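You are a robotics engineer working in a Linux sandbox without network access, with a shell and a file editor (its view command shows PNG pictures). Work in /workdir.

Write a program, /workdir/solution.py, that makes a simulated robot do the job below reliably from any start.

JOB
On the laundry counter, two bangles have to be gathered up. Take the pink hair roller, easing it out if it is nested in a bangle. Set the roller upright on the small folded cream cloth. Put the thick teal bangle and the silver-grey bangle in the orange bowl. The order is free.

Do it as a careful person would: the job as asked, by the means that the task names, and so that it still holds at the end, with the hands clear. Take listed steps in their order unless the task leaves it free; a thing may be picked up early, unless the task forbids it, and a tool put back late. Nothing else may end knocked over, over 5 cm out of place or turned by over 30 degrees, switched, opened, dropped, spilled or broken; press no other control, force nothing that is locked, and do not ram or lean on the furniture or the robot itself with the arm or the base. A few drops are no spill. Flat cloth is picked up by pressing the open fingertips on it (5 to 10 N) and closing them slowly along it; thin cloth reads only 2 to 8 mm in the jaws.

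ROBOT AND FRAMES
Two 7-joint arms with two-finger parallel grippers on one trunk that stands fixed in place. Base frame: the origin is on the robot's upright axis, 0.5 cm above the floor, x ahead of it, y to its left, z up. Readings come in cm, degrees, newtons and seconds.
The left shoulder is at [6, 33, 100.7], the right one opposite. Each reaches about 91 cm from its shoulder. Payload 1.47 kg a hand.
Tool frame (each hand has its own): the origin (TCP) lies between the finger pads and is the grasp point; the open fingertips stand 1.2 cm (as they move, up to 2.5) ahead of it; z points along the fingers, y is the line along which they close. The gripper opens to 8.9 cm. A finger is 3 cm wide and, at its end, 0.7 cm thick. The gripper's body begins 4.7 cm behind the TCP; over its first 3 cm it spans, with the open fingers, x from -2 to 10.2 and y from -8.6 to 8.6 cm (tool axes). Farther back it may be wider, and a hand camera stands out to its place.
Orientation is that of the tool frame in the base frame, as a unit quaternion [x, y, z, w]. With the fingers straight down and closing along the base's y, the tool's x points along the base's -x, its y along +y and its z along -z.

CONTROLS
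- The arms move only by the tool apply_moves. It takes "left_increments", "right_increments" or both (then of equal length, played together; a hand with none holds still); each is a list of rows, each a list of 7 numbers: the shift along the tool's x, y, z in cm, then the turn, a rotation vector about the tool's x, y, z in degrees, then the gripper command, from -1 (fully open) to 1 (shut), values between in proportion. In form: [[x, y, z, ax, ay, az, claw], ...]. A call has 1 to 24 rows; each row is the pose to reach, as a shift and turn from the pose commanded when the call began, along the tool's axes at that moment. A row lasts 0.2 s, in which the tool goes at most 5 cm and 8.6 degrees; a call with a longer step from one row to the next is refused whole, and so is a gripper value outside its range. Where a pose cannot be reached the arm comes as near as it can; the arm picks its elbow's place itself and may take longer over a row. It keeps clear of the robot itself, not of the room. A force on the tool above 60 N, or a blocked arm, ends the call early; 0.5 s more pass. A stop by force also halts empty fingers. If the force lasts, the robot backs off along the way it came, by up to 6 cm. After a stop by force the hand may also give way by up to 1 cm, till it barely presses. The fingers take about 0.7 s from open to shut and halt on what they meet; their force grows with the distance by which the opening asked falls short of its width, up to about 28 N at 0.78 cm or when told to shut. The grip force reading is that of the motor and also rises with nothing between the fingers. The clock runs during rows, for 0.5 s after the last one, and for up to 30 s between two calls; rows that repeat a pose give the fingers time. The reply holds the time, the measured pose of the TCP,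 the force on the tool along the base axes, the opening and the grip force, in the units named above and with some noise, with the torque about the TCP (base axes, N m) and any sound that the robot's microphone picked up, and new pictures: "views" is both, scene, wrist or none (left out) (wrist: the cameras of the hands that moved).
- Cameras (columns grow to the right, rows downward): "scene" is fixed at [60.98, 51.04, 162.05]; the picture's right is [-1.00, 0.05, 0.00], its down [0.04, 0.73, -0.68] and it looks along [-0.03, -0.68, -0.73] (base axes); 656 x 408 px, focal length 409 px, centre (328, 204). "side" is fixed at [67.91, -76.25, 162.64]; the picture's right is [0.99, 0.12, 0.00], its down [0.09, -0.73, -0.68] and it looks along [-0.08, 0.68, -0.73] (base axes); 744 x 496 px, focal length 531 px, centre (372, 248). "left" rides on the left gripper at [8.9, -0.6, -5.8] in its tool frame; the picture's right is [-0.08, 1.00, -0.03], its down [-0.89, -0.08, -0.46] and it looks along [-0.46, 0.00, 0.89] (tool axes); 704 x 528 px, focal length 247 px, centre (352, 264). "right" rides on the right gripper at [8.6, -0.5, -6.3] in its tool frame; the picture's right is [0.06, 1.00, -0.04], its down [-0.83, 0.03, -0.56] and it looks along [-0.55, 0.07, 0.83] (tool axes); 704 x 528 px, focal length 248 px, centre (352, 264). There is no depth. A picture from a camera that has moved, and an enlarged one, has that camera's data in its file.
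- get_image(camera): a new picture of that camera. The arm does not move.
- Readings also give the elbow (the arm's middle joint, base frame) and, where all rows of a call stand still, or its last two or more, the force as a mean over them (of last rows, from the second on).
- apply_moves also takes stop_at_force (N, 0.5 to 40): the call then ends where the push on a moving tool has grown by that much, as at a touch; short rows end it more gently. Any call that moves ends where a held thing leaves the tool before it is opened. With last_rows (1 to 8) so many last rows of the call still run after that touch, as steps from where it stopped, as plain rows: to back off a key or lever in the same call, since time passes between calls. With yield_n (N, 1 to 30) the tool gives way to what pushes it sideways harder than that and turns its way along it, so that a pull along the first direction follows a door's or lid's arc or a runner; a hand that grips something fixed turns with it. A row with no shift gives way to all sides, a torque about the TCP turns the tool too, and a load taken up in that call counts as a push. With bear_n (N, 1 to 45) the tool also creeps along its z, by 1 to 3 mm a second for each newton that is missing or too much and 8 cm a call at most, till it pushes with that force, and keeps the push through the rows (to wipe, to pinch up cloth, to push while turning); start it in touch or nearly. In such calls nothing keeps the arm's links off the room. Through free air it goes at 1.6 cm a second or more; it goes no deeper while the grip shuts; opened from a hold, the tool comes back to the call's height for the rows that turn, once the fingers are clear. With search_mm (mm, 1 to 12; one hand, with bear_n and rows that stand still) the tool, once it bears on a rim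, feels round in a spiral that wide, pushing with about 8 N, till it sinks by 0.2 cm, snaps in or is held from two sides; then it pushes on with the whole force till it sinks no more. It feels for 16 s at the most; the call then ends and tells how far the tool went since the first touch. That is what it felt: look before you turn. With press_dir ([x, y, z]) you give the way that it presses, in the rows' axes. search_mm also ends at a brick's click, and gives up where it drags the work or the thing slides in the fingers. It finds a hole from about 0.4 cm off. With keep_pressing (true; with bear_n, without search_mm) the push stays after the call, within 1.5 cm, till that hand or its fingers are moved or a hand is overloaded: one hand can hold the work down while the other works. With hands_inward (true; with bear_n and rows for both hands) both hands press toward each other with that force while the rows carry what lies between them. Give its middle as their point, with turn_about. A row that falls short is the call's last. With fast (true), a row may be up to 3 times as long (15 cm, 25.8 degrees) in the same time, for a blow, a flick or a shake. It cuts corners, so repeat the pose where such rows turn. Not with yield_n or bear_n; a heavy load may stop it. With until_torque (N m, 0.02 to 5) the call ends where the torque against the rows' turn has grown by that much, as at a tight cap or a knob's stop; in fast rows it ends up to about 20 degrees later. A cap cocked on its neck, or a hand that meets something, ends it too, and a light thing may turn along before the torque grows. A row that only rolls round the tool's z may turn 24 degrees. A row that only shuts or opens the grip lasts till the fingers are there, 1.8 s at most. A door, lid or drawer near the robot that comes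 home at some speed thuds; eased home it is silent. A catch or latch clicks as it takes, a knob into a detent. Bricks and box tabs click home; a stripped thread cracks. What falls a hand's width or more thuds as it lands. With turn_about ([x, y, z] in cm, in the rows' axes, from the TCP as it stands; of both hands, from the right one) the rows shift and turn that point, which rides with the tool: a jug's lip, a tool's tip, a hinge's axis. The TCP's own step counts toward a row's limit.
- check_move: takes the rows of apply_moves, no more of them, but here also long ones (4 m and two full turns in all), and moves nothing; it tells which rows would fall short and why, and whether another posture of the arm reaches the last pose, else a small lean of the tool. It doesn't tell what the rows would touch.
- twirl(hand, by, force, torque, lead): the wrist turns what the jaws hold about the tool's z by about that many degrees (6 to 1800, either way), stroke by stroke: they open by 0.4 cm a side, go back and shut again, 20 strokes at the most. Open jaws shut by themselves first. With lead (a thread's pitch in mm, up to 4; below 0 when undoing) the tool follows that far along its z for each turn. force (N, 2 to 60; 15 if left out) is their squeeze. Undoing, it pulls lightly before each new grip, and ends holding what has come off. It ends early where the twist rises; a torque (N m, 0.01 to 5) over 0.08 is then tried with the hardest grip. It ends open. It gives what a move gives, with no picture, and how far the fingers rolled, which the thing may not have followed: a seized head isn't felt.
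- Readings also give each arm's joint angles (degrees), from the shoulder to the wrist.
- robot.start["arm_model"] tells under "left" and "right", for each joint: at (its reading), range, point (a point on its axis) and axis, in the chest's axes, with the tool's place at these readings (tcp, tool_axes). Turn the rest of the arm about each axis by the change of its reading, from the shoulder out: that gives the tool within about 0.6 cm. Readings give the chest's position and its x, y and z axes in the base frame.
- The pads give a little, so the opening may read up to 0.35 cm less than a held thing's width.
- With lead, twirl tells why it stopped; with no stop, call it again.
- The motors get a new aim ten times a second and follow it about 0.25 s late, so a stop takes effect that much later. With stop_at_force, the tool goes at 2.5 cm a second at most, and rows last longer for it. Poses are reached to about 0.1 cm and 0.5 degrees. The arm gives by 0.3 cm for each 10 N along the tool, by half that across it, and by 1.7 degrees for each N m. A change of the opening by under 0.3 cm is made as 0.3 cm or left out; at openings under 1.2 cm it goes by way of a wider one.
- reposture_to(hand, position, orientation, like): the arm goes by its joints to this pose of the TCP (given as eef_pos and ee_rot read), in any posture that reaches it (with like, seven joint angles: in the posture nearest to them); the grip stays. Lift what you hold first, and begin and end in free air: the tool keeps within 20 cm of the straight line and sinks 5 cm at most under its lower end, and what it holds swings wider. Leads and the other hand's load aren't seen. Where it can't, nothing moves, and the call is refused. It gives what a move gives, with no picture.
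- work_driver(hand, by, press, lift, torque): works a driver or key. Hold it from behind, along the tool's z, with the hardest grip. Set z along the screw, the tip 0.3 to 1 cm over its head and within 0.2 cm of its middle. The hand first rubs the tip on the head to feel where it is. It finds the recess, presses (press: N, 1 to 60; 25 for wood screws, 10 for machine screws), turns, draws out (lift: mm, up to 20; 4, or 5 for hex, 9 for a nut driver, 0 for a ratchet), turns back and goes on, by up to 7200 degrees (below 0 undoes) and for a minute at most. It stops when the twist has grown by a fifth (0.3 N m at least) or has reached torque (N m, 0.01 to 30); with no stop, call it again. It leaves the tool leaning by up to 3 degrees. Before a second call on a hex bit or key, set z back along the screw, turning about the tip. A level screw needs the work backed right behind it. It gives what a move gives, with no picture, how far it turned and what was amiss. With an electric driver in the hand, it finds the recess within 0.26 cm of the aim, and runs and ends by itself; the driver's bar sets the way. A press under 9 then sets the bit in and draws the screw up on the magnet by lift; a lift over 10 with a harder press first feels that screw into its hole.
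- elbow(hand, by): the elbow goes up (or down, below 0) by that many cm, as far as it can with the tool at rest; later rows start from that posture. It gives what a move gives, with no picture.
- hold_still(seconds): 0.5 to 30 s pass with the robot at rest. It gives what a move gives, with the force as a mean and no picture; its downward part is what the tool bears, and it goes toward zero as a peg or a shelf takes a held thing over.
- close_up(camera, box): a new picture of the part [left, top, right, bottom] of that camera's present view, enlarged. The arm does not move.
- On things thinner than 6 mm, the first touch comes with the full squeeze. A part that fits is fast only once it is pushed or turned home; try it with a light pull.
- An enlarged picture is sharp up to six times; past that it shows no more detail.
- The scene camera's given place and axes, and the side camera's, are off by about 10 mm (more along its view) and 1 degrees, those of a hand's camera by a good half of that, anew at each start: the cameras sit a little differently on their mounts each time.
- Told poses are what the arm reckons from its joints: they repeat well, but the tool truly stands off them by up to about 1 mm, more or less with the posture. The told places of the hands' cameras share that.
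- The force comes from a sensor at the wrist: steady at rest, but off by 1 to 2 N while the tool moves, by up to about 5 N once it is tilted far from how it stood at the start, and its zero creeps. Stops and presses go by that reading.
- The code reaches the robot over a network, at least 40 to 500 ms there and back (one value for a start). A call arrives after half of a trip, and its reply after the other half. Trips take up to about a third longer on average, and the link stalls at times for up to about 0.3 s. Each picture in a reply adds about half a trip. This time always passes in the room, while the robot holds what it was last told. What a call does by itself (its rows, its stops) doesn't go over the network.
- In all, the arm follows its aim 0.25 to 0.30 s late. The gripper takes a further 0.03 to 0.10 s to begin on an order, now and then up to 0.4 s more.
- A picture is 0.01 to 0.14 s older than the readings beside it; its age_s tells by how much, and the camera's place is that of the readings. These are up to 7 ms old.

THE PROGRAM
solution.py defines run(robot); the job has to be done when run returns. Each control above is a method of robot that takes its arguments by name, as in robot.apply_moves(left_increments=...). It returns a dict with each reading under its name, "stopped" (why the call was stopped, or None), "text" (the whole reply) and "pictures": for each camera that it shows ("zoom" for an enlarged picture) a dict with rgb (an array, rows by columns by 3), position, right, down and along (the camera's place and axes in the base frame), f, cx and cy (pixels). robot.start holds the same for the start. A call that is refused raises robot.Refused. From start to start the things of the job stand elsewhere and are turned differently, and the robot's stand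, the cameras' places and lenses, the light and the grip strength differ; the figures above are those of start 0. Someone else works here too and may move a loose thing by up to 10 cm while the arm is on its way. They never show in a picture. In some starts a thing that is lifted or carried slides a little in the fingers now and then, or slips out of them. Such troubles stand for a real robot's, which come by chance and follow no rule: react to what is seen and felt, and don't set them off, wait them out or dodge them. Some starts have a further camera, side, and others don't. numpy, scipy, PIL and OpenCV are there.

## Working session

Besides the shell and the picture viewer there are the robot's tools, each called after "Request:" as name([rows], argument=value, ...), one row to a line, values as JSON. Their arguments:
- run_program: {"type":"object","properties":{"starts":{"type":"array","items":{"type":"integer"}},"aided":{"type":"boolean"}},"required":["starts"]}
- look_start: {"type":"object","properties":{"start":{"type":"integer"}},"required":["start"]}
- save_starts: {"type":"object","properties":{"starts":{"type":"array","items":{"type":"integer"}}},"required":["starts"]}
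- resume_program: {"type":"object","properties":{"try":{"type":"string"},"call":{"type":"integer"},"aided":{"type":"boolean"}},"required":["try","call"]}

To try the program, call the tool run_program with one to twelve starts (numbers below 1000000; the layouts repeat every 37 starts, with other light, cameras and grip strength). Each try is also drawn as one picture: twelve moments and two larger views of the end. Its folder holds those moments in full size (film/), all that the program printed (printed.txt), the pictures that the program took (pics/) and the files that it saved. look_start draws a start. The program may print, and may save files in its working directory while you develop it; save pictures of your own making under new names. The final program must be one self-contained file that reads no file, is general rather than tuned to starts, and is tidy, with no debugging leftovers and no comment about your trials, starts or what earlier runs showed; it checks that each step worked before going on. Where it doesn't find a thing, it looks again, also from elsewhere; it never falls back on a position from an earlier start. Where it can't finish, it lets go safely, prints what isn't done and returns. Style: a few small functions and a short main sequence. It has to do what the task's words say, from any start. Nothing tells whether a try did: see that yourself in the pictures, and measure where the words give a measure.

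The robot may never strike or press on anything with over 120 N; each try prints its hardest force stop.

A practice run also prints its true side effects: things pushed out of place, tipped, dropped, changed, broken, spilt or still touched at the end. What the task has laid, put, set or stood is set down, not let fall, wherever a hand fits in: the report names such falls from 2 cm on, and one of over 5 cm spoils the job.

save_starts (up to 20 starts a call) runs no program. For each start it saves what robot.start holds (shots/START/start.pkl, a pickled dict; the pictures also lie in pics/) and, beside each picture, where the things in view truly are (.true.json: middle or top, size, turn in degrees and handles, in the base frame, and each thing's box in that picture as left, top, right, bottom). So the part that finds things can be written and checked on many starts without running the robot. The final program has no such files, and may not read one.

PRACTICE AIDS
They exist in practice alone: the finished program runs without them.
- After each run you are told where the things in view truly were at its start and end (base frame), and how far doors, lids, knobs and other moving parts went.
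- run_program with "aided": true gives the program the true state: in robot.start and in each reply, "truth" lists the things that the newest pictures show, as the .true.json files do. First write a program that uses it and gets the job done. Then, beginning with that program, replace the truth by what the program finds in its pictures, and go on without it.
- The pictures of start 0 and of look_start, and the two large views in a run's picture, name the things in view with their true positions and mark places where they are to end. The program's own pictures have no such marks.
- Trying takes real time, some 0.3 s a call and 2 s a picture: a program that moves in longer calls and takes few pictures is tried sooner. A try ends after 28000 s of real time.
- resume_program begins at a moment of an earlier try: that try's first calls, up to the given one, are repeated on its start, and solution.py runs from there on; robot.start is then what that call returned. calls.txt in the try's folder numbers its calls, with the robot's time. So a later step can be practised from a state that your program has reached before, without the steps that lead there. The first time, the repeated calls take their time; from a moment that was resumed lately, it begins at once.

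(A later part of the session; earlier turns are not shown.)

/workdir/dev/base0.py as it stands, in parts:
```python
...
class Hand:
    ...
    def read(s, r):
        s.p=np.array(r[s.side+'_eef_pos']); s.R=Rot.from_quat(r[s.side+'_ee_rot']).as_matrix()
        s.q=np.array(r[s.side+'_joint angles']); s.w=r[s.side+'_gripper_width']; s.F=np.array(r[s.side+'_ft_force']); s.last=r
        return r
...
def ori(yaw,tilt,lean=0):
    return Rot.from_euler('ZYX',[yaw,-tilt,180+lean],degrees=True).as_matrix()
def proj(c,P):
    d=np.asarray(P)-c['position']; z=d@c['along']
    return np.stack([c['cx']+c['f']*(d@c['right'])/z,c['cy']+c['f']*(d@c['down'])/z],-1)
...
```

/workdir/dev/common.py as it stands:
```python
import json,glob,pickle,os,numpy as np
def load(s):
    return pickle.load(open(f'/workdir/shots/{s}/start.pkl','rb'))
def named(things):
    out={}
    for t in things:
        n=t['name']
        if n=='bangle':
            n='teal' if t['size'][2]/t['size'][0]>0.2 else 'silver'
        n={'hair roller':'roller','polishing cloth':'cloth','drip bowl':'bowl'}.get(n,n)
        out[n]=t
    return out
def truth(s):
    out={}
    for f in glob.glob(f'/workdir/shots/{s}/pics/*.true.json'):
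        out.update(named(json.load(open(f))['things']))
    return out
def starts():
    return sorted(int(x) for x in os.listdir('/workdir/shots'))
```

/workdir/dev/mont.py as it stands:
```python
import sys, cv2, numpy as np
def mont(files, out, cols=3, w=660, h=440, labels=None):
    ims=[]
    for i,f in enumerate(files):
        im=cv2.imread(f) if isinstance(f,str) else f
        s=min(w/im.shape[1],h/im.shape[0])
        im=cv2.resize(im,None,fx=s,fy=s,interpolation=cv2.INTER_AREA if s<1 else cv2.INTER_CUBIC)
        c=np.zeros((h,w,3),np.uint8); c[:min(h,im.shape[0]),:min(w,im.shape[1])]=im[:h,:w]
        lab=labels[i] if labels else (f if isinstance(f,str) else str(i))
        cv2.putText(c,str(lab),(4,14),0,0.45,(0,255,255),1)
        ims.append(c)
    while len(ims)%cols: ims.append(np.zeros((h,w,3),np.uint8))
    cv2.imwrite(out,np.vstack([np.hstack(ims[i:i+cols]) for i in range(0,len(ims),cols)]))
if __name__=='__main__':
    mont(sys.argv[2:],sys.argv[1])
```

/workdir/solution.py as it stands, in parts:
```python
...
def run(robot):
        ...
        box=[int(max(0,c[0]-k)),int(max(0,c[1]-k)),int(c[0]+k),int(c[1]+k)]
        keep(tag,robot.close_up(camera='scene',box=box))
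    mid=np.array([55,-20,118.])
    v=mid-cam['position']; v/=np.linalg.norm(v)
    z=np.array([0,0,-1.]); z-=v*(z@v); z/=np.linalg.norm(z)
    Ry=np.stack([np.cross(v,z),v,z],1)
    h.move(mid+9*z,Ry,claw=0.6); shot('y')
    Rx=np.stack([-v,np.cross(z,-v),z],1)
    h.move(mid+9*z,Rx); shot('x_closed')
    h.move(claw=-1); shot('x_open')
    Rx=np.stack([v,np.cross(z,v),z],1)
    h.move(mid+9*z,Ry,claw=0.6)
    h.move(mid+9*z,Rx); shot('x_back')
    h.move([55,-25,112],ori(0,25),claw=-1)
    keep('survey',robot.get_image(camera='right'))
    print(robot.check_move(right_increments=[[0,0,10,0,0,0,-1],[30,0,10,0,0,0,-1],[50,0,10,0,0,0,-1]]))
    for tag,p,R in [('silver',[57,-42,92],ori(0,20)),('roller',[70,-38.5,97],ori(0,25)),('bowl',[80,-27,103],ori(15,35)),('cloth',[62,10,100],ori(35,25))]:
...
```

Request:
run_program(starts=[0], aided=true)

```text
start 0: the program ran to its end; ended at 45 s after 29 calls; force stops 0; side effects: none; picture: runs/003_start0/film.png
truly, at the start (base frame, cm): hair roller middle [72.5, -38.5, 86.8], turned -171.0 degrees; polishing cloth middle [65.2, 13.9, 84.5], turned -89.0 degrees; bangle middle [72.5, -38.5, 84.6], turned -171.0 degrees; drip bowl middle [87.6, -28.5, 88.3], turned 8.0 degrees; bangle middle [58.7, -41.9, 84.4], turned 110.0 degrees
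truly, at the end (base frame, cm): hair roller middle [72.5, -38.5, 86.8], turned -171.0 degrees; polishing cloth middle [65.2, 13.9, 84.5], turned -89.0 degrees; bangle middle [72.5, -38.5, 84.6], turned -171.0 degrees; drip bowl middle [87.6, -28.5, 88.3], turned 8.0 degrees; bangle middle [58.7, -41.9, 84.4], turned 110.0 degrees; tumble dryer water tank middle [61.8, 7.7, 73.2], slid to 0.0 (shut 0.0, open 19.2); flannel middle [74.5, 35.5, 84.2], its own corners [[88.6, 47.1, 84.2], [63.8, 49.7, 84.2], [60.8, 24.7, 84.2], [85.6, 22.0, 84.2]], 100% lying open; tumble dryer program dial middle [52.3, -9.0, 74.0], turned to -0.0 degrees (shut 0.0, open 315.0); pair of sports socks middle [100.2, 19.9, 86.4], turned -99.0 degrees
truly, parts that move: hand steamer steam switch slides from 0 (shut) to 13 (open) mm: 0 at the start, 0 to 0 on the way, 0 at the end; tumble dryer program dial turns from 0 (shut) to 315 (open) degrees: -0 at the start, -0 to -0 on the way, -0 at the end; tumble dryer start button slides from 0 (shut) to 2 (open) mm: -0 at the start, -0 to -0 on the way, -0 at the end; tumble dryer water tank slides from 0 (shut) to 192 (open) mm: 0 at the start, 0 to 0 on the way, 0 at the end; washing machine soap drawer slides from 0 (shut) to 192 (open) mm: 0 at the start, 0 to 0 on the way, 0 at the end; stain spray trigger turns from 0 (shut) to 20 (open) degrees: -0 at the start, -0 to -0 on the way, -0 at the end
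 'yaw': -171.0, 'tilt': 0, 'foot_top_z': [83.9, 89.7]}, {'name': 'polishing cloth', 'centre': [65.2, 13.9, 84.5], 'size': [13.6, 15.5, 1.2], 'yaw': -89.0, 'tilt': 0, 'foot_top_z': [83.9, 85.1]}, {'name': 'bangle', 'centre': [72.5, -38.5, 84.6], 'size': [7.9, 7.9, 1.8], 'yaw': -171.0, 'tilt': 0, 'foot_top_z': [83.7, 85.5]}, {'name': 'drip bowl', 'centre': [87.6, -28.5, 88.3], 'size': [15.3, 15.0, 8.7], 'yaw': 8.0, 'tilt': 0, 'foot_top_z': [83.9, 92.6]}, {'name': 'bangle', 'centre': [58.7, -41.9, 84.4], 'size': [7.3, 7.3, 1.3], 'yaw': 110.0, 'tilt': 0, 'foot_top_z': [83.8, 85.0]}, {'name': 'hand steamer steam switch', 'centre': [89.0, -43.0, 110.4], 'handles': [[89.0, -43.0, 110.6]], 'moves': 'slides', 'axis': [0.35, -0.94, 0.0], 'now': 0.0, 'shut_open': [0.0, 1.3]}, {'name': 'hand steamer', 'centre': [87.6, -44.2, 96.8], 'size': [8.4, 10.6, 25.7], 'yaw': -70.0, 'tilt': 0, 'foot_top_z': [83.9, 109.6], 'handles': [[88.7, -43.8, 96.4]]}, {'name': 'tumble dryer program dial', 'centre': [52.3, -9.0, 74.0], 'handles': [[52.1, -9.0, 74.0]], 'moves': 'turns', 'axis': [1.0, -0.09, 0.0], 'pivot': [53.3, -9.1, 74.0], 'now': -0.0, 'shut_open': [0.0, 315.0]}, {'name': 'bar of laundry soap', 'centre': [71.0, -52.3, 85.3], 'size': [7.7, 5.0, 2.7], 'yaw': -110.0, 'tilt': 0, 'foot_top_z': [83.9, 86.6]}, {'name': 'stain brush', 'centre': [55.7, -58.5, 85.6], 'size': [9.1, 3.5, 3.3], 'yaw': -108.0, 'tilt': 0, 'foot_top_z': [83.9, 87.2]}], 'pictures': {}}
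right t 28.4 err [-0.01 -0.01  0.02] 0.3 q [ 61.8 -21.8 -42.2 115.6 -26.1  58.5  28.1] w 8.88 gf 0.0 F [-0.4  0.1 -0.2] None
right t 30.6 err [-0.08 -0.04  0.  ] 0.3 q [ 83.9 -12.8 -94.1 130.8 -17.6  29.7   1.2] w 8.88 gf 0.0 F [ 0.   0.3 -0.4] None
right t 32.7 err [ 0.01 -0.07  0.05] 0.2 q [ 67.6 -14.9 -75.9 126.6 -18.1  38.3   2. ] w 8.88 gf 0.1 F [ 0.   0.1 -0.1] None
right t 34.4 err [ 0.04 -0.08  0.03] 0.5 q [ 125.   -28.8 -122.4  102.   -34.7   40.1   16.9] w 8.88 gf 0.1 F [-0.5  0.  -0.2] None
right t 36.4 err [ 0.01  0.   -0.02] 0.2 q [ 123.3  -25.6 -118.8   96.5  -29.2   47.4   13.1] w 8.88 gf 0.0 F [ 0.1 -0.3 -0.3] None
right t 38.9 err [-0.12 -0.01  0.03] 0.3 q [ 144.6  -43.4 -122.8   77.8  -41.5   43.3    9.5] w 8.88 gf 0.0 F [-0.3  0.4 -0.2] None
right t 41.1 err [ 0.09  0.1  -0.04] 0.0 q [ 144.9  -43.6 -122.9   77.4  -41.6   43.5    9.5] w 8.88 gf 0.1 F [-0.3  0.  -0.2] None
right t 44.3 err [-0.11 -0.01 -0.09] 0.3 q [ 175.5  -45.6 -115.2   79.6  -53.5   57.9   29.7] w 8.88 gf 0.1 F [ 0.1  0.2 -0.1] None
taken
```

```bash
cd /workdir; ls -R runs/003_start0 | head -50; cut -c1-900 runs/003_start0/printed.txt | head -60; head -5 runs/003_start0/calls.txt | cut -c1-300
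```

```text
runs/003_start0:
calls.txt
film
film.png
log.pkl
pics
printed.txt
solution.py

runs/003_start0/film:
00_0s.png
01_8s.png
02_8s.png
03_14s.png
04_19s.png
05_27s.png
06_27s.png
07_33s.png
08_39s.png
09_44s.png
10_44s.png
11_45s.png

runs/003_start0/pics:
000_left.json
000_left.png
000_right.json
000_right.png
000_scene.json
000_scene.png
000_side.json
000_side.png
006_zoom.json
006_zoom.png
009_zoom.json
009_zoom.png
011_zoom.json
011_zoom.png
015_zoom.json
015_zoom.png
018_right.json
018_right.png
022_right.json
022_right.png
023_zoom.json
023_zoom.png
027_right.json
027_right.png
028_zoom.json
028_zoom.png
/workdir/runs/003_start0 3.13.15 (main, Aug  5 2026, 12:25:43) [GCC 15.3.0] ['Refused', 'start']
[{'name': 'hair roller', 'centre': [72.5, -38.5, 86.8], 'size': [3.1, 3.1, 5.8], 'yaw': -171.0, 'tilt': 0, 'foot_top_z': [83.9, 89.7]}, {'name': 'polishing cloth', 'centre': [65.2, 13.9, 84.5], 'size': [13.6, 15.5, 1.2], 'yaw': -89.0, 'tilt': 0, 'foot_top_z': [83.9, 85.1]}, {'name': 'bangle', 'centre': [72.5, -38.5, 84.6], 'size': [7.9, 7.9, 1.8], 'yaw': -171.0, 'tilt': 0, 'foot_top_z': [83.7, 85.5]}, {'name': 'drip bowl', 'centre': [87.6, -28.5, 88.3], 'size': [15.3, 15.0, 8.7], 'yaw': 8.0, 'tilt': 0, 'foot_top_z': [83.9, 92.6]}, {'name': 'bangle', 'centre': [58.7, -41.9, 84.4], 'size': [7.3, 7.3, 1.3], 'yaw': 110.0, 'tilt': 0, 'foot_top_z': [83.8, 85.0]}]
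right t 1.7 err [ 0.02  0.07 -0.01] 0.2 q [  68.6  -12.8  -46.4   83.1   -9.4  105.6 -159.8] w 8.88 gf 0.0 F [0.2 0.3 0.3] None
right t 4.9 err [ 0.05 -0.07  0.  ] 0.4 q [ 56.8   5.6 -47.3  69.5   4.2 106.9 -79. ] w 8.88 gf 0.0 F [ 0.   0.2 -0.1] None
right t 8.2 err [-0.1   0.03 -0.01] 0.4 q [ 56.   22.2 -61.7  59.3  20.2 108.5   2.8] w 8.88 gf 0.0 F [-0.1 -0.1 -0.4] None
time: 8.2
left_eef_pos: [32.06, -0.54, 123.33]
left_ee_rot: [0.0, 1.0, 0.0, -0.001]
left_ft_force: [-0.2, -0.4, 0.4]
left_moment: [0.06, -0.02, 0.0]
left_gripper_width: 8.88
left_gripper_force: 0.0
left_joint angles: [49.0, -1.1, 3.0, 73.2, 0.2, 108.0, -127.9]
left_elbow: [8.91, 29.31, 130.12]
right_eef_pos: [54.9, -19.97, 119.99]
right_ee_rot: [1.0, 0.001, 0.001, 0.003]
right_ft_force: [-0.1, -0.1, -0.4]
right_moment: [0.0, -0.01, 0.01]
right_gripper_width: 8.88
right_gripper_force: 0.0
right_joint angles: [56.0, 22.2, -61.7, 59.3, 20.2, 108.5, 2.8]
right_elbow: [17.3, -24.49, 126.91]
right joints allow a turn about the tool's z of: [190.0, -180.0]
chest position: [-0.01, -0.01, 100.69]
chest axes: [[1.0, 0.0, 0.0001], [0.0, 1.0, 0.0001], [-0.0001, -0.0001, 1.0]]
right t 10.0 err [ 0.    0.09 -0.  ] 0.4 q [ 65.2   2.7 -59.8  99.3  35.   75.8   2.6] w 1.76 gf 0.0 F [ 0.3  0.2 -0.3] None
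right t 13.7 err [ 0.06 -0.04  0.05] 0.1 q [ 59.2   2.4 -53.6  99.2  34.1  75.7 -87.1] w 1.76 gf 0.1 F [-0.1  0.  -0.3] None
right t 15.8 err [-0.01  0.    0.  ] 0.2 q [ 59.2   2.4 -53.6  99.2  34.2  75.7 -87. ] w 8.84 gf 0.1 F [ 0.1  0.1 -0.2] None
right t 19.4 err [-0.02  0.02 -0.02] 0.3 q [ 57.9   2.4 -52.1  99.1  33.9  75.8   3.1] w 1.76 gf 0.0 F [-0.1  0.2 -0.3] None
right t 22.7 err [ 0.01 -0.01 -0.02] 0.0 q [ 56.6   2.1 -50.8  99.4  34.   75.5  93.1] w 1.76 gf 0.1 F [ 0.1  0.3 -0.1] None
right t 26.7 err [-0.02  0.06 -0.04] 0.3 q [ 61.8 -21.8 -42.2 115.7 -26.1  58.4  27.9] w 8.88 gf 0.0 F [-0.5  0.  -0.1] None
{'stopped': None, 'text': 'right hand would fall short: row 2, 3 (row 2: the arm is stretched; short by 7.1 cm and 0.0 degrees; no clear posture reaches the last pose from here)', 'right hand would fall short': 'row 2, 3 (row 2: the arm is stretched; short by 7.1 cm and 0.0 degrees; no clear posture reaches the last pose from here)', 'truth': [{'name': 'hair roller', 'centre': [72.5, -38.5, 86.8], 'size': [3.1, 3.1, 5.8], 'yaw': -171.0, 'tilt': 0, 'foot_top_z': [83.9, 89.7]}, {'name': 'polishing cloth', 'centre': [65.2, 13.9, 84.5], 'size': [13.6, 15.5, 1.2], 'yaw': -89.0, 'tilt': 0, 'foot_top_z': [83.9, 85.1]}, {'name': 'bangle', 'centre': [72.5, -38.5, 84.6], 'size': [7.9, 7.9, 1.8], 'yaw': -171.0, 'tilt': 0, 'foot_top_z': [83.7, 85.5]}, {'name': 'drip bowl', 'centre': [87.6, -28.5, 88.3], 'size': [15.3, 15.0, 8.7], 'yaw': 8.0, 'tilt': 0, 'foot_top_z': [83.9, 92.6]}, {'name': 'bangle',
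right t 28.4 err [-0.01 -0.01  0.02] 0.3 q [ 61.8 -21.8 -42.2 115.6 -26.1  58.5  28.1] w 8.88 gf 0.0 F [-0.4  0.1 -0.2] None
right t 30.6 err [-0.08 -0.04  0.  ] 0.3 q [ 83.9 -12.8 -94.1 130.8 -17.6  29.7   1.2] w 8.88 gf 0.0 F [ 0.   0.3 -0.4] None
right t 32.7 err [ 0.01 -0.07  0.05] 0.2 q [ 67.6 -14.9 -75.9 126.6 -18.1  38.3   2. ] w 8.88 gf 0.1 F [ 0.   0.1 -0.1] None
right t 34.4 err [ 0.04 -0.08  0.03] 0.5 q [ 125.   -28.8 -122.4  102.   -34.7   40.1   16.9] w 8.88 gf 0.1 F [-0.5  0.  -0.2] None
right t 36.4 err [ 0.01  0.   -0.02] 0.2 q [ 123.3  -25.6 -118.8   96.5  -29.2   47.4   13.1] w 8.88 gf 0.0 F [ 0.1 -0.3 -0.3] None
right t 38.9 err [-0.12 -0.01  0.03] 0.3 q [ 144.6  -43.4 -122.8   77.8  -41.5   43.3    9.5] w 8.88 gf 0.0 F [-0.3  0.4 -0.2] None
right t 41.1 err [ 0.09  0.1  -0.04] 0.0 q [ 144.9  -43.6 -122.9   77.4  -41.6   43.5    9.5] w 8.88 gf 0.1 F [-0.3  0.  -0.2] None
right t 44.3 err [-0.11 -0.01 -0.09] 0.3 q [ 175.5  -45.6 -115.2   79.6  -53.5   57.9   29.7] w 8.88 gf 0.1 F [ 0.1  0.2 -0.1] None
taken
1 1.7 s apply_moves
2 4.9 s apply_moves
3 8.2 s apply_moves
4 10.0 s apply_moves
5 10.3 s close_up
```

```bash
cd /workdir/dev; cat > handshape.py <<'E'
from base0 import *
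import cv2
log=dict(pickle.load(open('../runs/003_start0/log.pkl','rb')))
ims=[]
for tag in ['y','x_closed','x_open','x_back']:
    r=log[tag]; c=r['pictures']['zoom']
    print(tag,c['rgb'].shape,c['f'],c['cx'],c['cy'],[k for k in r if k!='truth'][:30])
    p=np.array(r['right_eef_pos']); R=Rot.from_quat(r['right_ee_rot']).as_matrix()
    k=20
    u,w=np.meshgrid(np.arange(-12,14,1/k),np.arange(-26,6,1/k))
    P=p+u[...,None]*R[:,0 if tag=='y' else 1]+w[...,None]*R[:,2]
    m=proj(c,P).astype(np.float32)
    im=cv2.remap(c['rgb'][...,::-1].copy(),m[...,0],m[...,1],cv2.INTER_LINEAR)
    im=(255*(im/255.)**0.6).astype(np.uint8)
    ov=im.copy()
    for a in range(-12,14,2):
        cv2.line(ov,((a+12)*k,0),((a+12)*k,999),(0,255,0),1); cv2.putText(im,str(a),((a+12)*k,12),0,0.4,(0,0,255))
    for a in range(-26,6,2):
        cv2.line(ov,(0,(a+26)*k),(999,(a+26)*k),(0,255,0),1); cv2.putText(im,str(a),(0,(a+26)*k),0,0.4,(0,0,255))
    ims.append(cv2.addWeighted(im,0.8,ov,0.2,0))
cv2.imwrite('m1.jpg',np.hstack(ims))
from mont import mont
mont([list(log[t]['pictures'].values())[0]['rgb'][...,::-1].copy() for t in ['survey','silver','silver_zoom','roller','roller_zoom','bowl']],'m2.jpg',3,640,480)
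print(log['cloth']['text'])
E
python3 handshape.py; cat ../runs/003_start0/calls.txt | tail -22
```

```text
y (408, 656, 3) 1069.5 299.2 494.3 ['stopped', 'text', '2.62 times; it has an f, cx and cy of its own', 'pictures']
8 15.8 s apply_moves
9 16.1 s close_up
10 19.4 s apply_moves
11 22.7 s apply_moves
12 22.9 s close_up
13 26.7 s apply_moves
14 27.0 s get_image
15 27.4 s check_move
16 28.4 s apply_moves
17 30.6 s apply_moves
18 30.9 s get_image
19 31.4 s close_up
20 32.7 s apply_moves
21 34.4 s apply_moves
22 34.6 s get_image
23 35.1 s close_up
24 36.4 s apply_moves
25 38.9 s apply_moves
26 39.1 s get_image
27 41.1 s apply_moves
28 44.3 s apply_moves
29 44.6 s get_imageTraceback (most recent call last):
  File "/workdir/dev/handshape.py", line 8, in <module>
    p=np.array(r['right_eef_pos']); R=Rot.from_quat(r['right_ee_rot']).as_matrix()
               ~^^^^^^^^^^^^^^^^^
KeyError: 'right_eef_pos'
```

```bash
cd /workdir/dev; python3 - <<'E'
s=open('handshape.py').read()
s=s.replace("ims=[]\n","""ims=[]
from common import load
cam=load(0)['pictures']['scene']
mid=np.array([55,-20,118.])
v=mid-cam['position']; v/=np.linalg.norm(v)
z=np.array([0,0,-1.]); z-=v*(z@v); z/=np.linalg.norm(z)
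RR={'y':np.stack([np.cross(v,z),v,z],1),'x_closed':np.stack([-v,np.cross(z,-v),z],1),'x_open':np.stack([-v,np.cross(z,-v),z],1),'x_back':np.stack([v,np.cross(z,v),z],1)}
""")
s=s.replace("p=np.array(r['right_eef_pos']); R=Rot.from_quat(r['right_ee_rot']).as_matrix()","p=mid+9*z; R=RR[tag]")
open('handshape.py','w').write(s)
E
python3 handshape.py
```

```text
y (408, 656, 3) 1069.5 299.2 494.3 ['stopped', 'text', '2.62 times; it has an f, cx and cy of its own', 'pictures']
x_closed (408, 656, 3) 1069.5 299.2 494.3 ['stopped', 'text', '2.62 times; it has an f, cx and cy of its own', 'pictures']
x_open (408, 656, 3) 1069.5 299.2 494.3 ['stopped', 'text', '2.62 times; it has an f, cx and cy of its own', 'pictures']
x_back (408, 656, 3) 1069.5 299.2 494.3 ['stopped', 'text', '2.62 times; it has an f, cx and cy of its own', 'pictures']
taken
```

View /workdir/dev/m1.jpg

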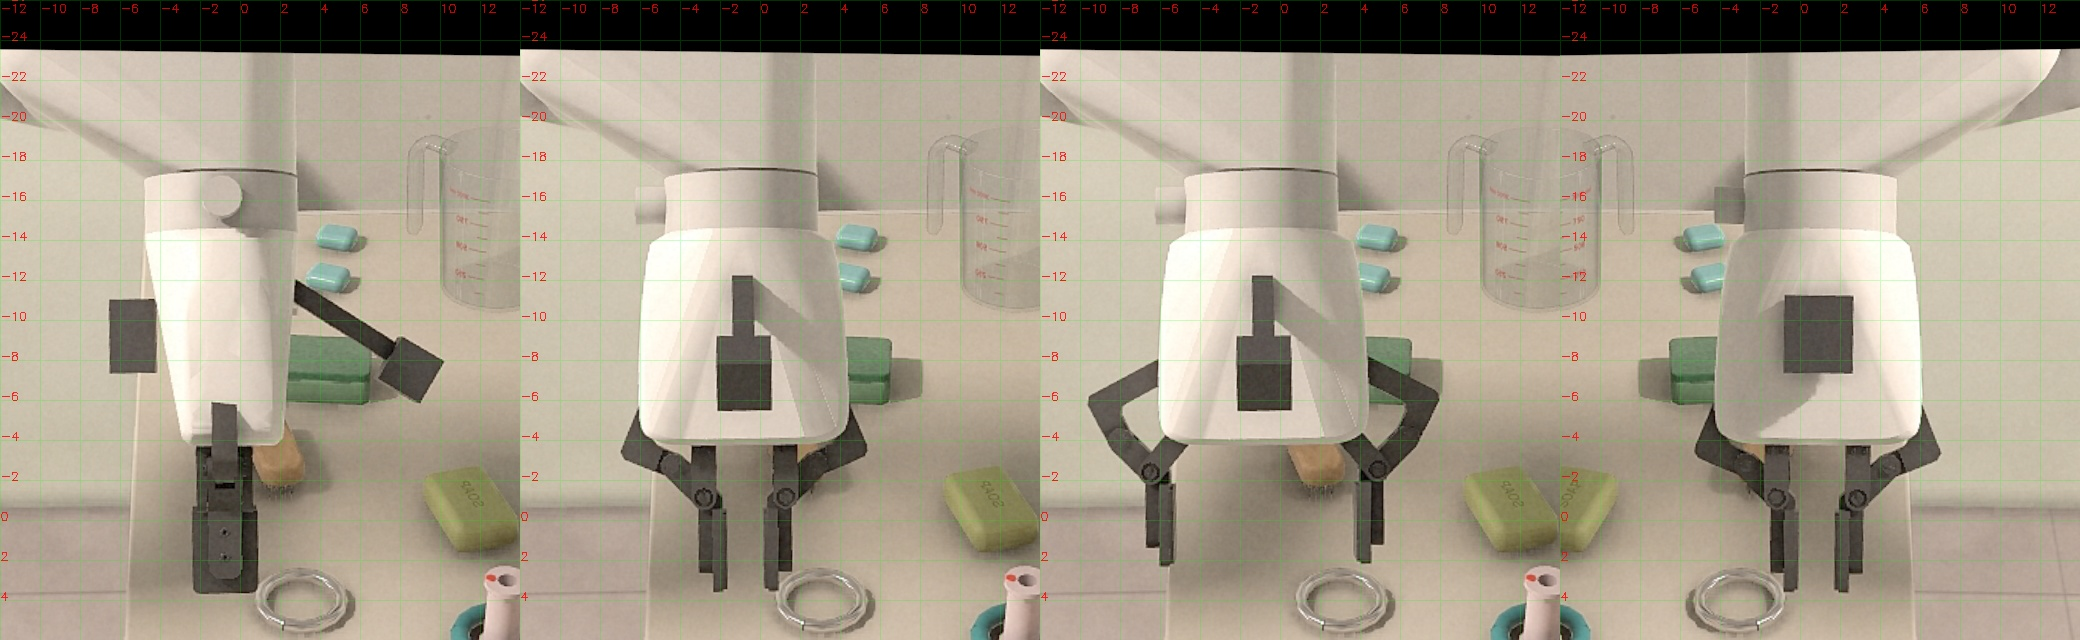

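View /workdir/dev/m2.jpg

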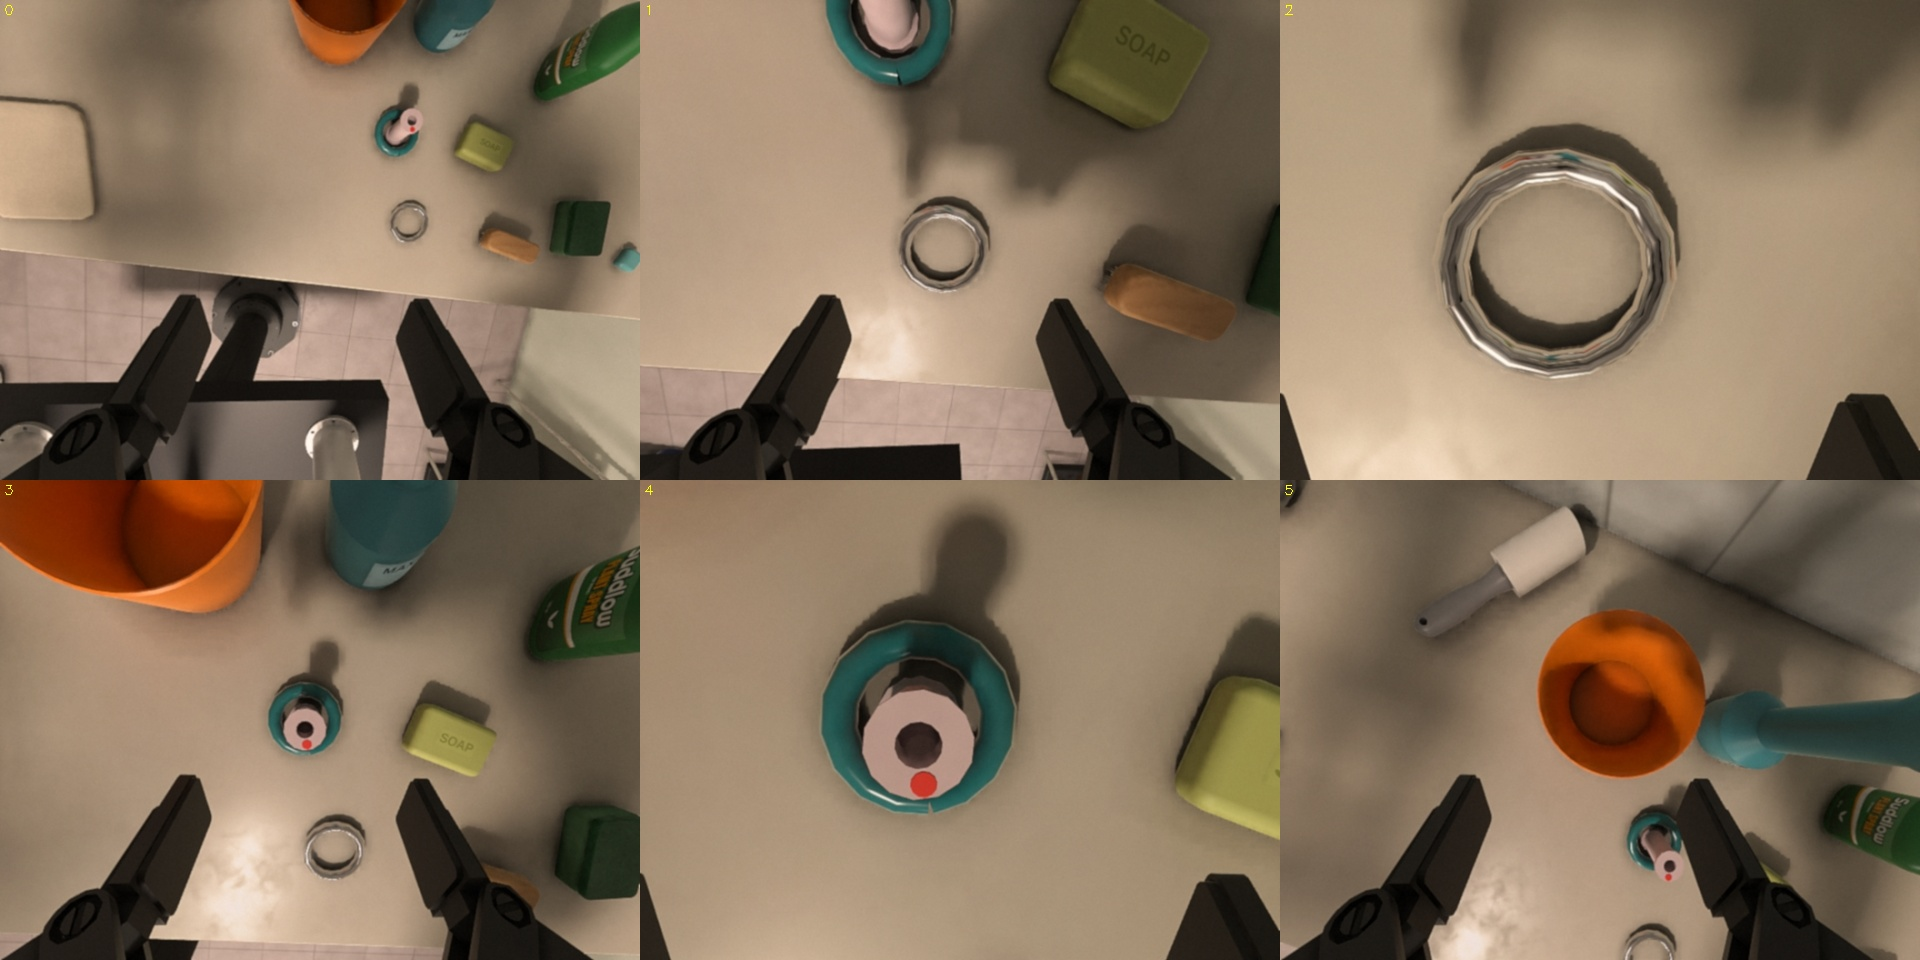

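```bash
cd /workdir/dev; cat > reach.py <<'E'
from base0 import *
from common import truth
from scipy.optimize import minimize
def box(x,y,z,step=1.0):
    g=[np.linspace(a,b,max(2,int(np.ceil((b-a)/step))+1)) for a,b in (x,y,z)]
    P=np.stack(np.meshgrid(*g,indexing='ij'),-1).reshape(-1,3)
    e=sum((np.isclose(P[:,i],g[i][0])|np.isclose(P[:,i],g[i][-1])).astype(int) for i in range(3))
    return P[e>=2]
def hand(w):
    h=w/2
    F=np.vstack([box((-1.6,1.6),(h,h+.7),(-1.7,2.5)),box((-.85,.85),(h+.7,h+1.4),(-2,1.7))]+
      [np.linspace([x,h+2,-2],[x/2,h+5.25,-4.4],5) for x in(-1.3,1.3)]+[np.linspace([x,h+5.25,-4.4],[x,5.3,-6.6],4) for x in(-.6,.6)])
    B=[]
    for z in np.arange(-4.8,-16,-0.8):
        hx=2.5+(-z-5)*.13; hy=4.6 if z>-5 else 5.2
        for x,y in[(hx,0),(hx,2.5),(hx-.5,hy-.4),(1.3,hy)]: B+=[(x,y,z),(-x,y,z)]
    F=np.vstack([F,B])
    return np.vstack([F,F*[1,-1,1],box((8,11.2),(-1.3,1.3),(-10.2,-6.5)),box((-5.6,-3.2),(-1.6,1.6),(-12.1,-8.4))])
def bowl_d(P,s):
    r=np.hypot(P[...,0],P[...,1]); z=P[...,2]
    a=np.array([5.85*s,0]); b=np.array([7.85*s,9.0*s]); d=b-a
    t=np.clip(((r-a[0])*d[0]+(z-a[1])*d[1])/(d@d),0,1)
    dist=np.hypot(r-a[0]-t*d[0],z-a[1]-t*d[1])
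    sg=np.where((t<1)&((r-a[0])*d[1]-(z-a[1])*d[0]>0),-1,1)
    dist=np.where(sg<0,-np.minimum(dist,np.abs(b[1]-z)),dist)
    return np.minimum(dist-.12,z-.3+.4)
def stretch(p,R,S):
    v=p-24.7*R[:,2]-S; a=v@R[:,2]; return np.hypot(a,np.sqrt(v@v-a*a)-7.6)
def best(D,s,phi,gt,margin=.4,r=.7,mode='pinch'):
    z0=88.3*s; S=np.array([-D,0,100.7-z0]); Rr=2.98*s; r=r*s
    H=hand(2*r+.6)
    a=np.linspace(0,2*np.pi,16,endpoint=False)
    ring=np.stack([Rr*np.cos(a),Rr*np.sin(a)+Rr,0*a],1)
    ring=Rot.from_euler('xy',[phi,gt],degrees=True).apply(ring)+[-1.1*np.sign(gt) if gt else 0,0,2.5-r+.1]
    def parts(v):
        R=ori(v[3]*10,v[4]*10)@Rot.from_euler('z',v[5]*10,degrees=True).as_matrix()
        return R,H@R.T+v[:3],ring@R.T+v[:3]
    def con(v):
        R,h,g=parts(v)
        return np.r_[bowl_d(h,s)-margin,bowl_d(g,s)-r,g[:,2]-.3-r,64.5-stretch(v[:3],R,S),7.7*s-r-np.hypot(g[:,0],g[:,1])]
    out=None
    for roll in (0,4.5,9,13.5,18,-4.5,-9,-13.5):
        o=minimize(lambda v:parts(v)[2][:,2].mean(),[-3,0,12,0,3,roll],constraints={'type':'ineq','fun':con},method='SLSQP',options={'maxiter':60})
        if con(o.x).min()>-.05 and (out is None or o.fun<out.fun): out=o
    if out is None: return 'none'
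    g=parts(out.x)[2]
    return 'mid %.1f low %.1f (tilt %2.0f roll %4.0f)'%(out.fun-.3-r,g[:,2].min()-.3-r,out.x[4]*10,out.x[5]*10)
if __name__=='__main__':
    print(sorted((round(min(np.hypot(b[0]-6,b[1]-y) for y in(33,-33))),s) for s in range(37) for b in [truth(s)['bowl']['centre']]))
    for s in(.94,1.05):
      for D in(74,78,80,82,84,86,88):
        print(s,D,'|',best(D,s,0,0),'|',best(D,s,20,0),'|',best(D,s,90,0),flush=True)
E
time python3 reach.py
```

```text
[(52, 14), (57, 3), (61, 33), (69, 18), (69, 24), (71, 2), (71, 4), (74, 5), (75, 11), (75, 26), (76, 1), (76, 10), (76, 27), (76, 32), (77, 9), (77, 19), (77, 20), (77, 21), (78, 17), (78, 30), (78, 31), (79, 8), (79, 15), (79, 25), (79, 35), (80, 7), (80, 36), (81, 16), (81, 29), (82, 0), (82, 28), (83, 13), (84, 12), (86, 23), (86, 34), (87, 6), (88, 22)]
0.94 74 | mid 0.3 low -0.0 (tilt  5 roll  146) | mid 0.9 low 0.0 (tilt  3 roll  -25) | mid 2.6 low 0.0 (tilt 24 roll   90)
0.94 78 | mid 0.6 low -0.0 (tilt 13 roll -221) | mid 1.1 low 0.0 (tilt 12 roll   -2) | mid 2.6 low -0.0 (tilt 24 roll  -90)
0.94 80 | mid 0.9 low -0.0 (tilt 18 roll   28) | mid 1.2 low 0.0 (tilt 17 roll  180) | mid 2.6 low -0.0 (tilt 24 roll  -90)
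0.94 82 | mid 1.2 low 0.0 (tilt 25 roll   34) | mid 1.5 low 0.0 (tilt 21 roll  168) | mid 2.6 low 0.0 (tilt 24 roll  -90)
0.94 84 | mid 1.6 low 0.0 (tilt 34 roll   27) | mid 1.7 low 0.0 (tilt 28 roll   12) | mid 2.6 low 0.1 (tilt 24 roll   90)
0.94 86 | mid 3.5 low 2.1 (tilt 31 roll    9) | mid 2.4 low 0.5 (tilt -34 roll  196) | mid 2.7 low -0.0 (tilt 27 roll -154)
0.94 88 | mid 4.0 low 2.4 (tilt 37 roll    6) | mid 3.4 low 1.5 (tilt 36 roll   13) | mid 2.7 low -0.0 (tilt 36 roll   22)
1.05 74 | mid 0.5 low 0.0 (tilt  9 roll   34) | mid 0.9 low -0.0 (tilt 11 roll  -27) | mid 2.9 low -0.0 (tilt 23 roll  -61)
1.05 78 | mid 0.9 low 0.0 (tilt 17 roll   34) | mid 1.3 low 0.0 (tilt 19 roll   -9) | mid 2.9 low 0.0 (tilt 23 roll  119)
1.05 80 | mid 1.1 low -0.0 (tilt 22 roll   12) | mid 1.5 low 0.0 (tilt 23 roll   -5) | mid 2.9 low -0.0 (tilt 23 roll   61)
1.05 82 | mid 1.7 low 0.2 (tilt 29 roll   27) | mid 1.7 low 0.0 (tilt 27 roll    0) | mid 3.0 low -0.0 (tilt 24 roll -137)
1.05 84 | mid 2.5 low 0.4 (tilt 43 roll   90) | mid 2.7 low 0.0 (tilt 41 roll  105) | mid 3.1 low 0.0 (tilt 27 roll   28)
1.05 86 | mid 4.2 low 1.7 (tilt 54 roll -267) | mid 3.7 low 0.6 (tilt 55 roll   90) | mid 3.0 low -0.0 (tilt 36 roll   22)
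1.05 88 | mid 5.1 low 3.0 (tilt 43 roll   14) | mid 4.3 low 2.1 (tilt 39 roll    5) | mid 3.1 low 0.0 (tilt 39 roll    0)
real	0m23.967s
user	0m46.745s
sys	0m0.132s
```

```bash
cd /workdir/dev; python3 -c "
from common import *
for s in range(37):
    t=truth(s); d=load(s); c=d['pictures']['scene']; m=c['position']+c['along']*(88-c['position'][2])/c['along'][2]
    D=lambda n,y: round(np.hypot(t[n]['centre'][0]-6,t[n]['centre'][1]-y))
    f=lambda a,b: 'L%2d>%2d R%2d>%2d'%(D(a,33),D(b,33),D(a,-33),D(b,-33))
    print('%2d'%s,'roller',f('roller','cloth'),'| teal',f('teal','bowl'),'| sil',f('silver','bowl'),'| aim',m[:2].round(),np.mean([t[k]['centre'][:2] for k in('teal','silver','bowl','cloth')],0).round())
def ray(c,u,v): 
    d=c['along']+c['right']*(u-c['cx'])/c['f']+c['down']*(v-c['cy'])/c['f']; return d/np.linalg.norm(d)
P=load(0)['pictures']
def plane(c,a,b):
    n=np.cross(ray(c,*a),ray(c,*b)); return n,n@c['position']
n1,d1=plane(P['scene'],(192,0),(0,262)); n2,d2=plane(P['side'],(570,0),(606,495))
for y in(-40,0,40): print('shelf front',np.linalg.solve([n1,n2,[0,1,0]],[d1,d2,y]))
c=P['scene']
for n,uv in dict(edge1=(367,100),edge2=(367,400),wall1=(25,370),wall2=(190,110)).items():
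    r=ray(c,*uv); print(n,c['position']+r*(83.9-c['position'][2])/r[2])
"
```

```text
 0 roller L98>62 R67>76 | teal L98>102 R67>82 | sil L92>102 R53>82 | aim [ 57. -18.] [ 71. -24.]
 1 roller L74>77 R62>92 | teal L75>94 R63>76 | sil L93>94 R59>76 | aim [ 58. -14.] [ 73. -14.]
 2 roller L80>81 R53>89 | teal L80>94 R53>71 | sil L90>94 R55>71 | aim [ 56. -22.] [ 70. -21.]
 3 roller L37>33 R85>97 | teal L37>57 R85>105 | sil L62>57 R86>105 | aim [41. 33.] [46. 49.]
 4 roller L68>58 R71>81 | teal L68>94 R70>71 | sil L87>94 R54>71 | aim [46. -2.] [67. -9.]
 5 roller L58>63 R67>87 | teal L58>74 R67>76 | sil L84>74 R64>76 | aim [54.  6.] [68.  3.]
 6 roller L78>64 R66>73 | teal L78>97 R66>87 | sil L88>97 R57>87 | aim [ 61. -13.] [ 72. -13.]
 7 roller L62>73 R71>97 | teal L63>91 R71>80 | sil L96>91 R73>80 | aim [57. 10.] [76. -1.]
 8 roller L79>62 R61>87 | teal L79>98 R61>79 | sil L86>98 R78>79 | aim [41.  5.] [75. -7.]
 9 roller L63>58 R67>74 | teal L63>89 R67>77 | sil L101>89 R74>77 | aim [ 57. -11.] [71. -8.]
10 roller L68>62 R60>78 | teal L68>83 R60>76 | sil L81>83 R57>76 | aim [50.  4.] [67. -6.]
11 roller L66>50 R76>79 | teal L66>86 R76>75 | sil L80>86 R54>75 | aim [49. -4.] [65.  0.]
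12 roller L67>81 R68>89 | teal L67>90 R68>84 | sil L79>90 R57>84 | aim [58. -8.] [74. -5.]
13 roller L79>73 R65>85 | teal L79>89 R65>83 | sil L88>89 R57>83 | aim [57.  4.] [ 73. -11.]
14 roller L60>72 R57>83 | teal L59>74 R57>52 | sil L85>74 R45>52 | aim [49. -4.] [ 59. -13.]
15 roller L91>58 R67>77 | teal L91>89 R67>79 | sil L73>89 R56>79 | aim [51. -5.] [ 69. -10.]
16 roller L85>70 R96>91 | teal L85>81 R96>85 | sil L85>81 R66>85 | aim [58.  9.] [80.  6.]
17 roller L66>83 R68>95 | teal L65>94 R67>78 | sil L68>94 R56>78 | aim [59. 14.] [73. -4.]
18 roller L67>35 R117>92 | teal L67>69 R117>105 | sil L57>69 R71>105 | aim [32. 40.] [57. 47.]
19 roller L73>87 R48>86 | teal L73>97 R48>77 | sil L85>97 R51>77 | aim [55.  1.] [ 70. -21.]
20 roller L49>79 R75>99 | teal L49>86 R76>77 | sil L54>86 R64>77 | aim [54. -5.] [68. 13.]
21 roller L82>51 R70>80 | teal L82>77 R70>80 | sil L59>77 R63>80 | aim [54.  7.] [66.  6.]
22 roller L63>82 R81>98 | teal L63>93 R81>88 | sil L92>93 R62>88 | aim [68. -1.] [78.  0.]
23 roller L54>58 R57>87 | teal L54>86 R57>90 | sil L75>86 R63>90 | aim [62. 23.] [67.  6.]
24 roller L32>44 R88>105 | teal L31>69 R87>116 | sil L66>69 R98>116 | aim [35. 45.] [51. 56.]
25 roller L80>70 R54>80 | teal L80>102 R54>79 | sil L107>102 R72>79 | aim [ 62. -12.] [ 74. -23.]
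26 roller L60>86 R75>94 | teal L60>91 R75>75 | sil L74>91 R63>75 | aim [56. -6.] [74. -1.]
27 roller L47>62 R68>87 | teal L47>76 R68>85 | sil L86>76 R65>85 | aim [53.  4.] [67.  8.]
28 roller L37>58 R75>106 | teal L37>82 R75>118 | sil L66>82 R90>118 | aim [42. 51.] [64. 44.]
29 roller L76>71 R48>58 | teal L76>103 R48>81 | sil L89>103 R50>81 | aim [ 50. -52.] [ 64. -28.]
30 roller L72>71 R68>85 | teal L72>101 R68>78 | sil L90>101 R80>78 | aim [ 59. -15.] [78. -8.]
31 roller L67>60 R51>60 | teal L66>81 R51>78 | sil L75>81 R48>78 | aim [ 73. -41.] [ 60. -10.]
32 roller L57>73 R73>86 | teal L57>95 R73>76 | sil L82>95 R62>76 | aim [ 55. -18.] [72. -4.]
33 roller L63>61 R63>79 | teal L63>85 R63>61 | sil L94>85 R58>61 | aim [53. -4.] [ 64. -13.]
34 roller L98>65 R74>73 | teal L98>97 R74>86 | sil L78>97 R40>86 | aim [ 63. -32.] [ 71. -18.]
35 roller L74>96 R71>77 | teal L75>114 R71>79 | sil L94>114 R61>79 | aim [88. -5.] [ 76. -30.]
36 roller L62>59 R58>78 | teal L62>84 R58>80 | sil L75>84 R64>80 | aim [54. 12.] [67.  0.]
shelf front [ 82.13046204 -40.         131.56213145]
shelf front [ 85.96876822   0.         132.01895662]
shelf front [ 89.80707441  40.         132.47578178]
edge1 [ 41.33490344 -70.64243432  83.9       ]
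edge2 [52.68002535 26.65181243 83.9       ]
wall1 [116.88737062  17.98555996  83.9       ]
wall2 [101.13522448 -67.65725316  83.9       ]
```

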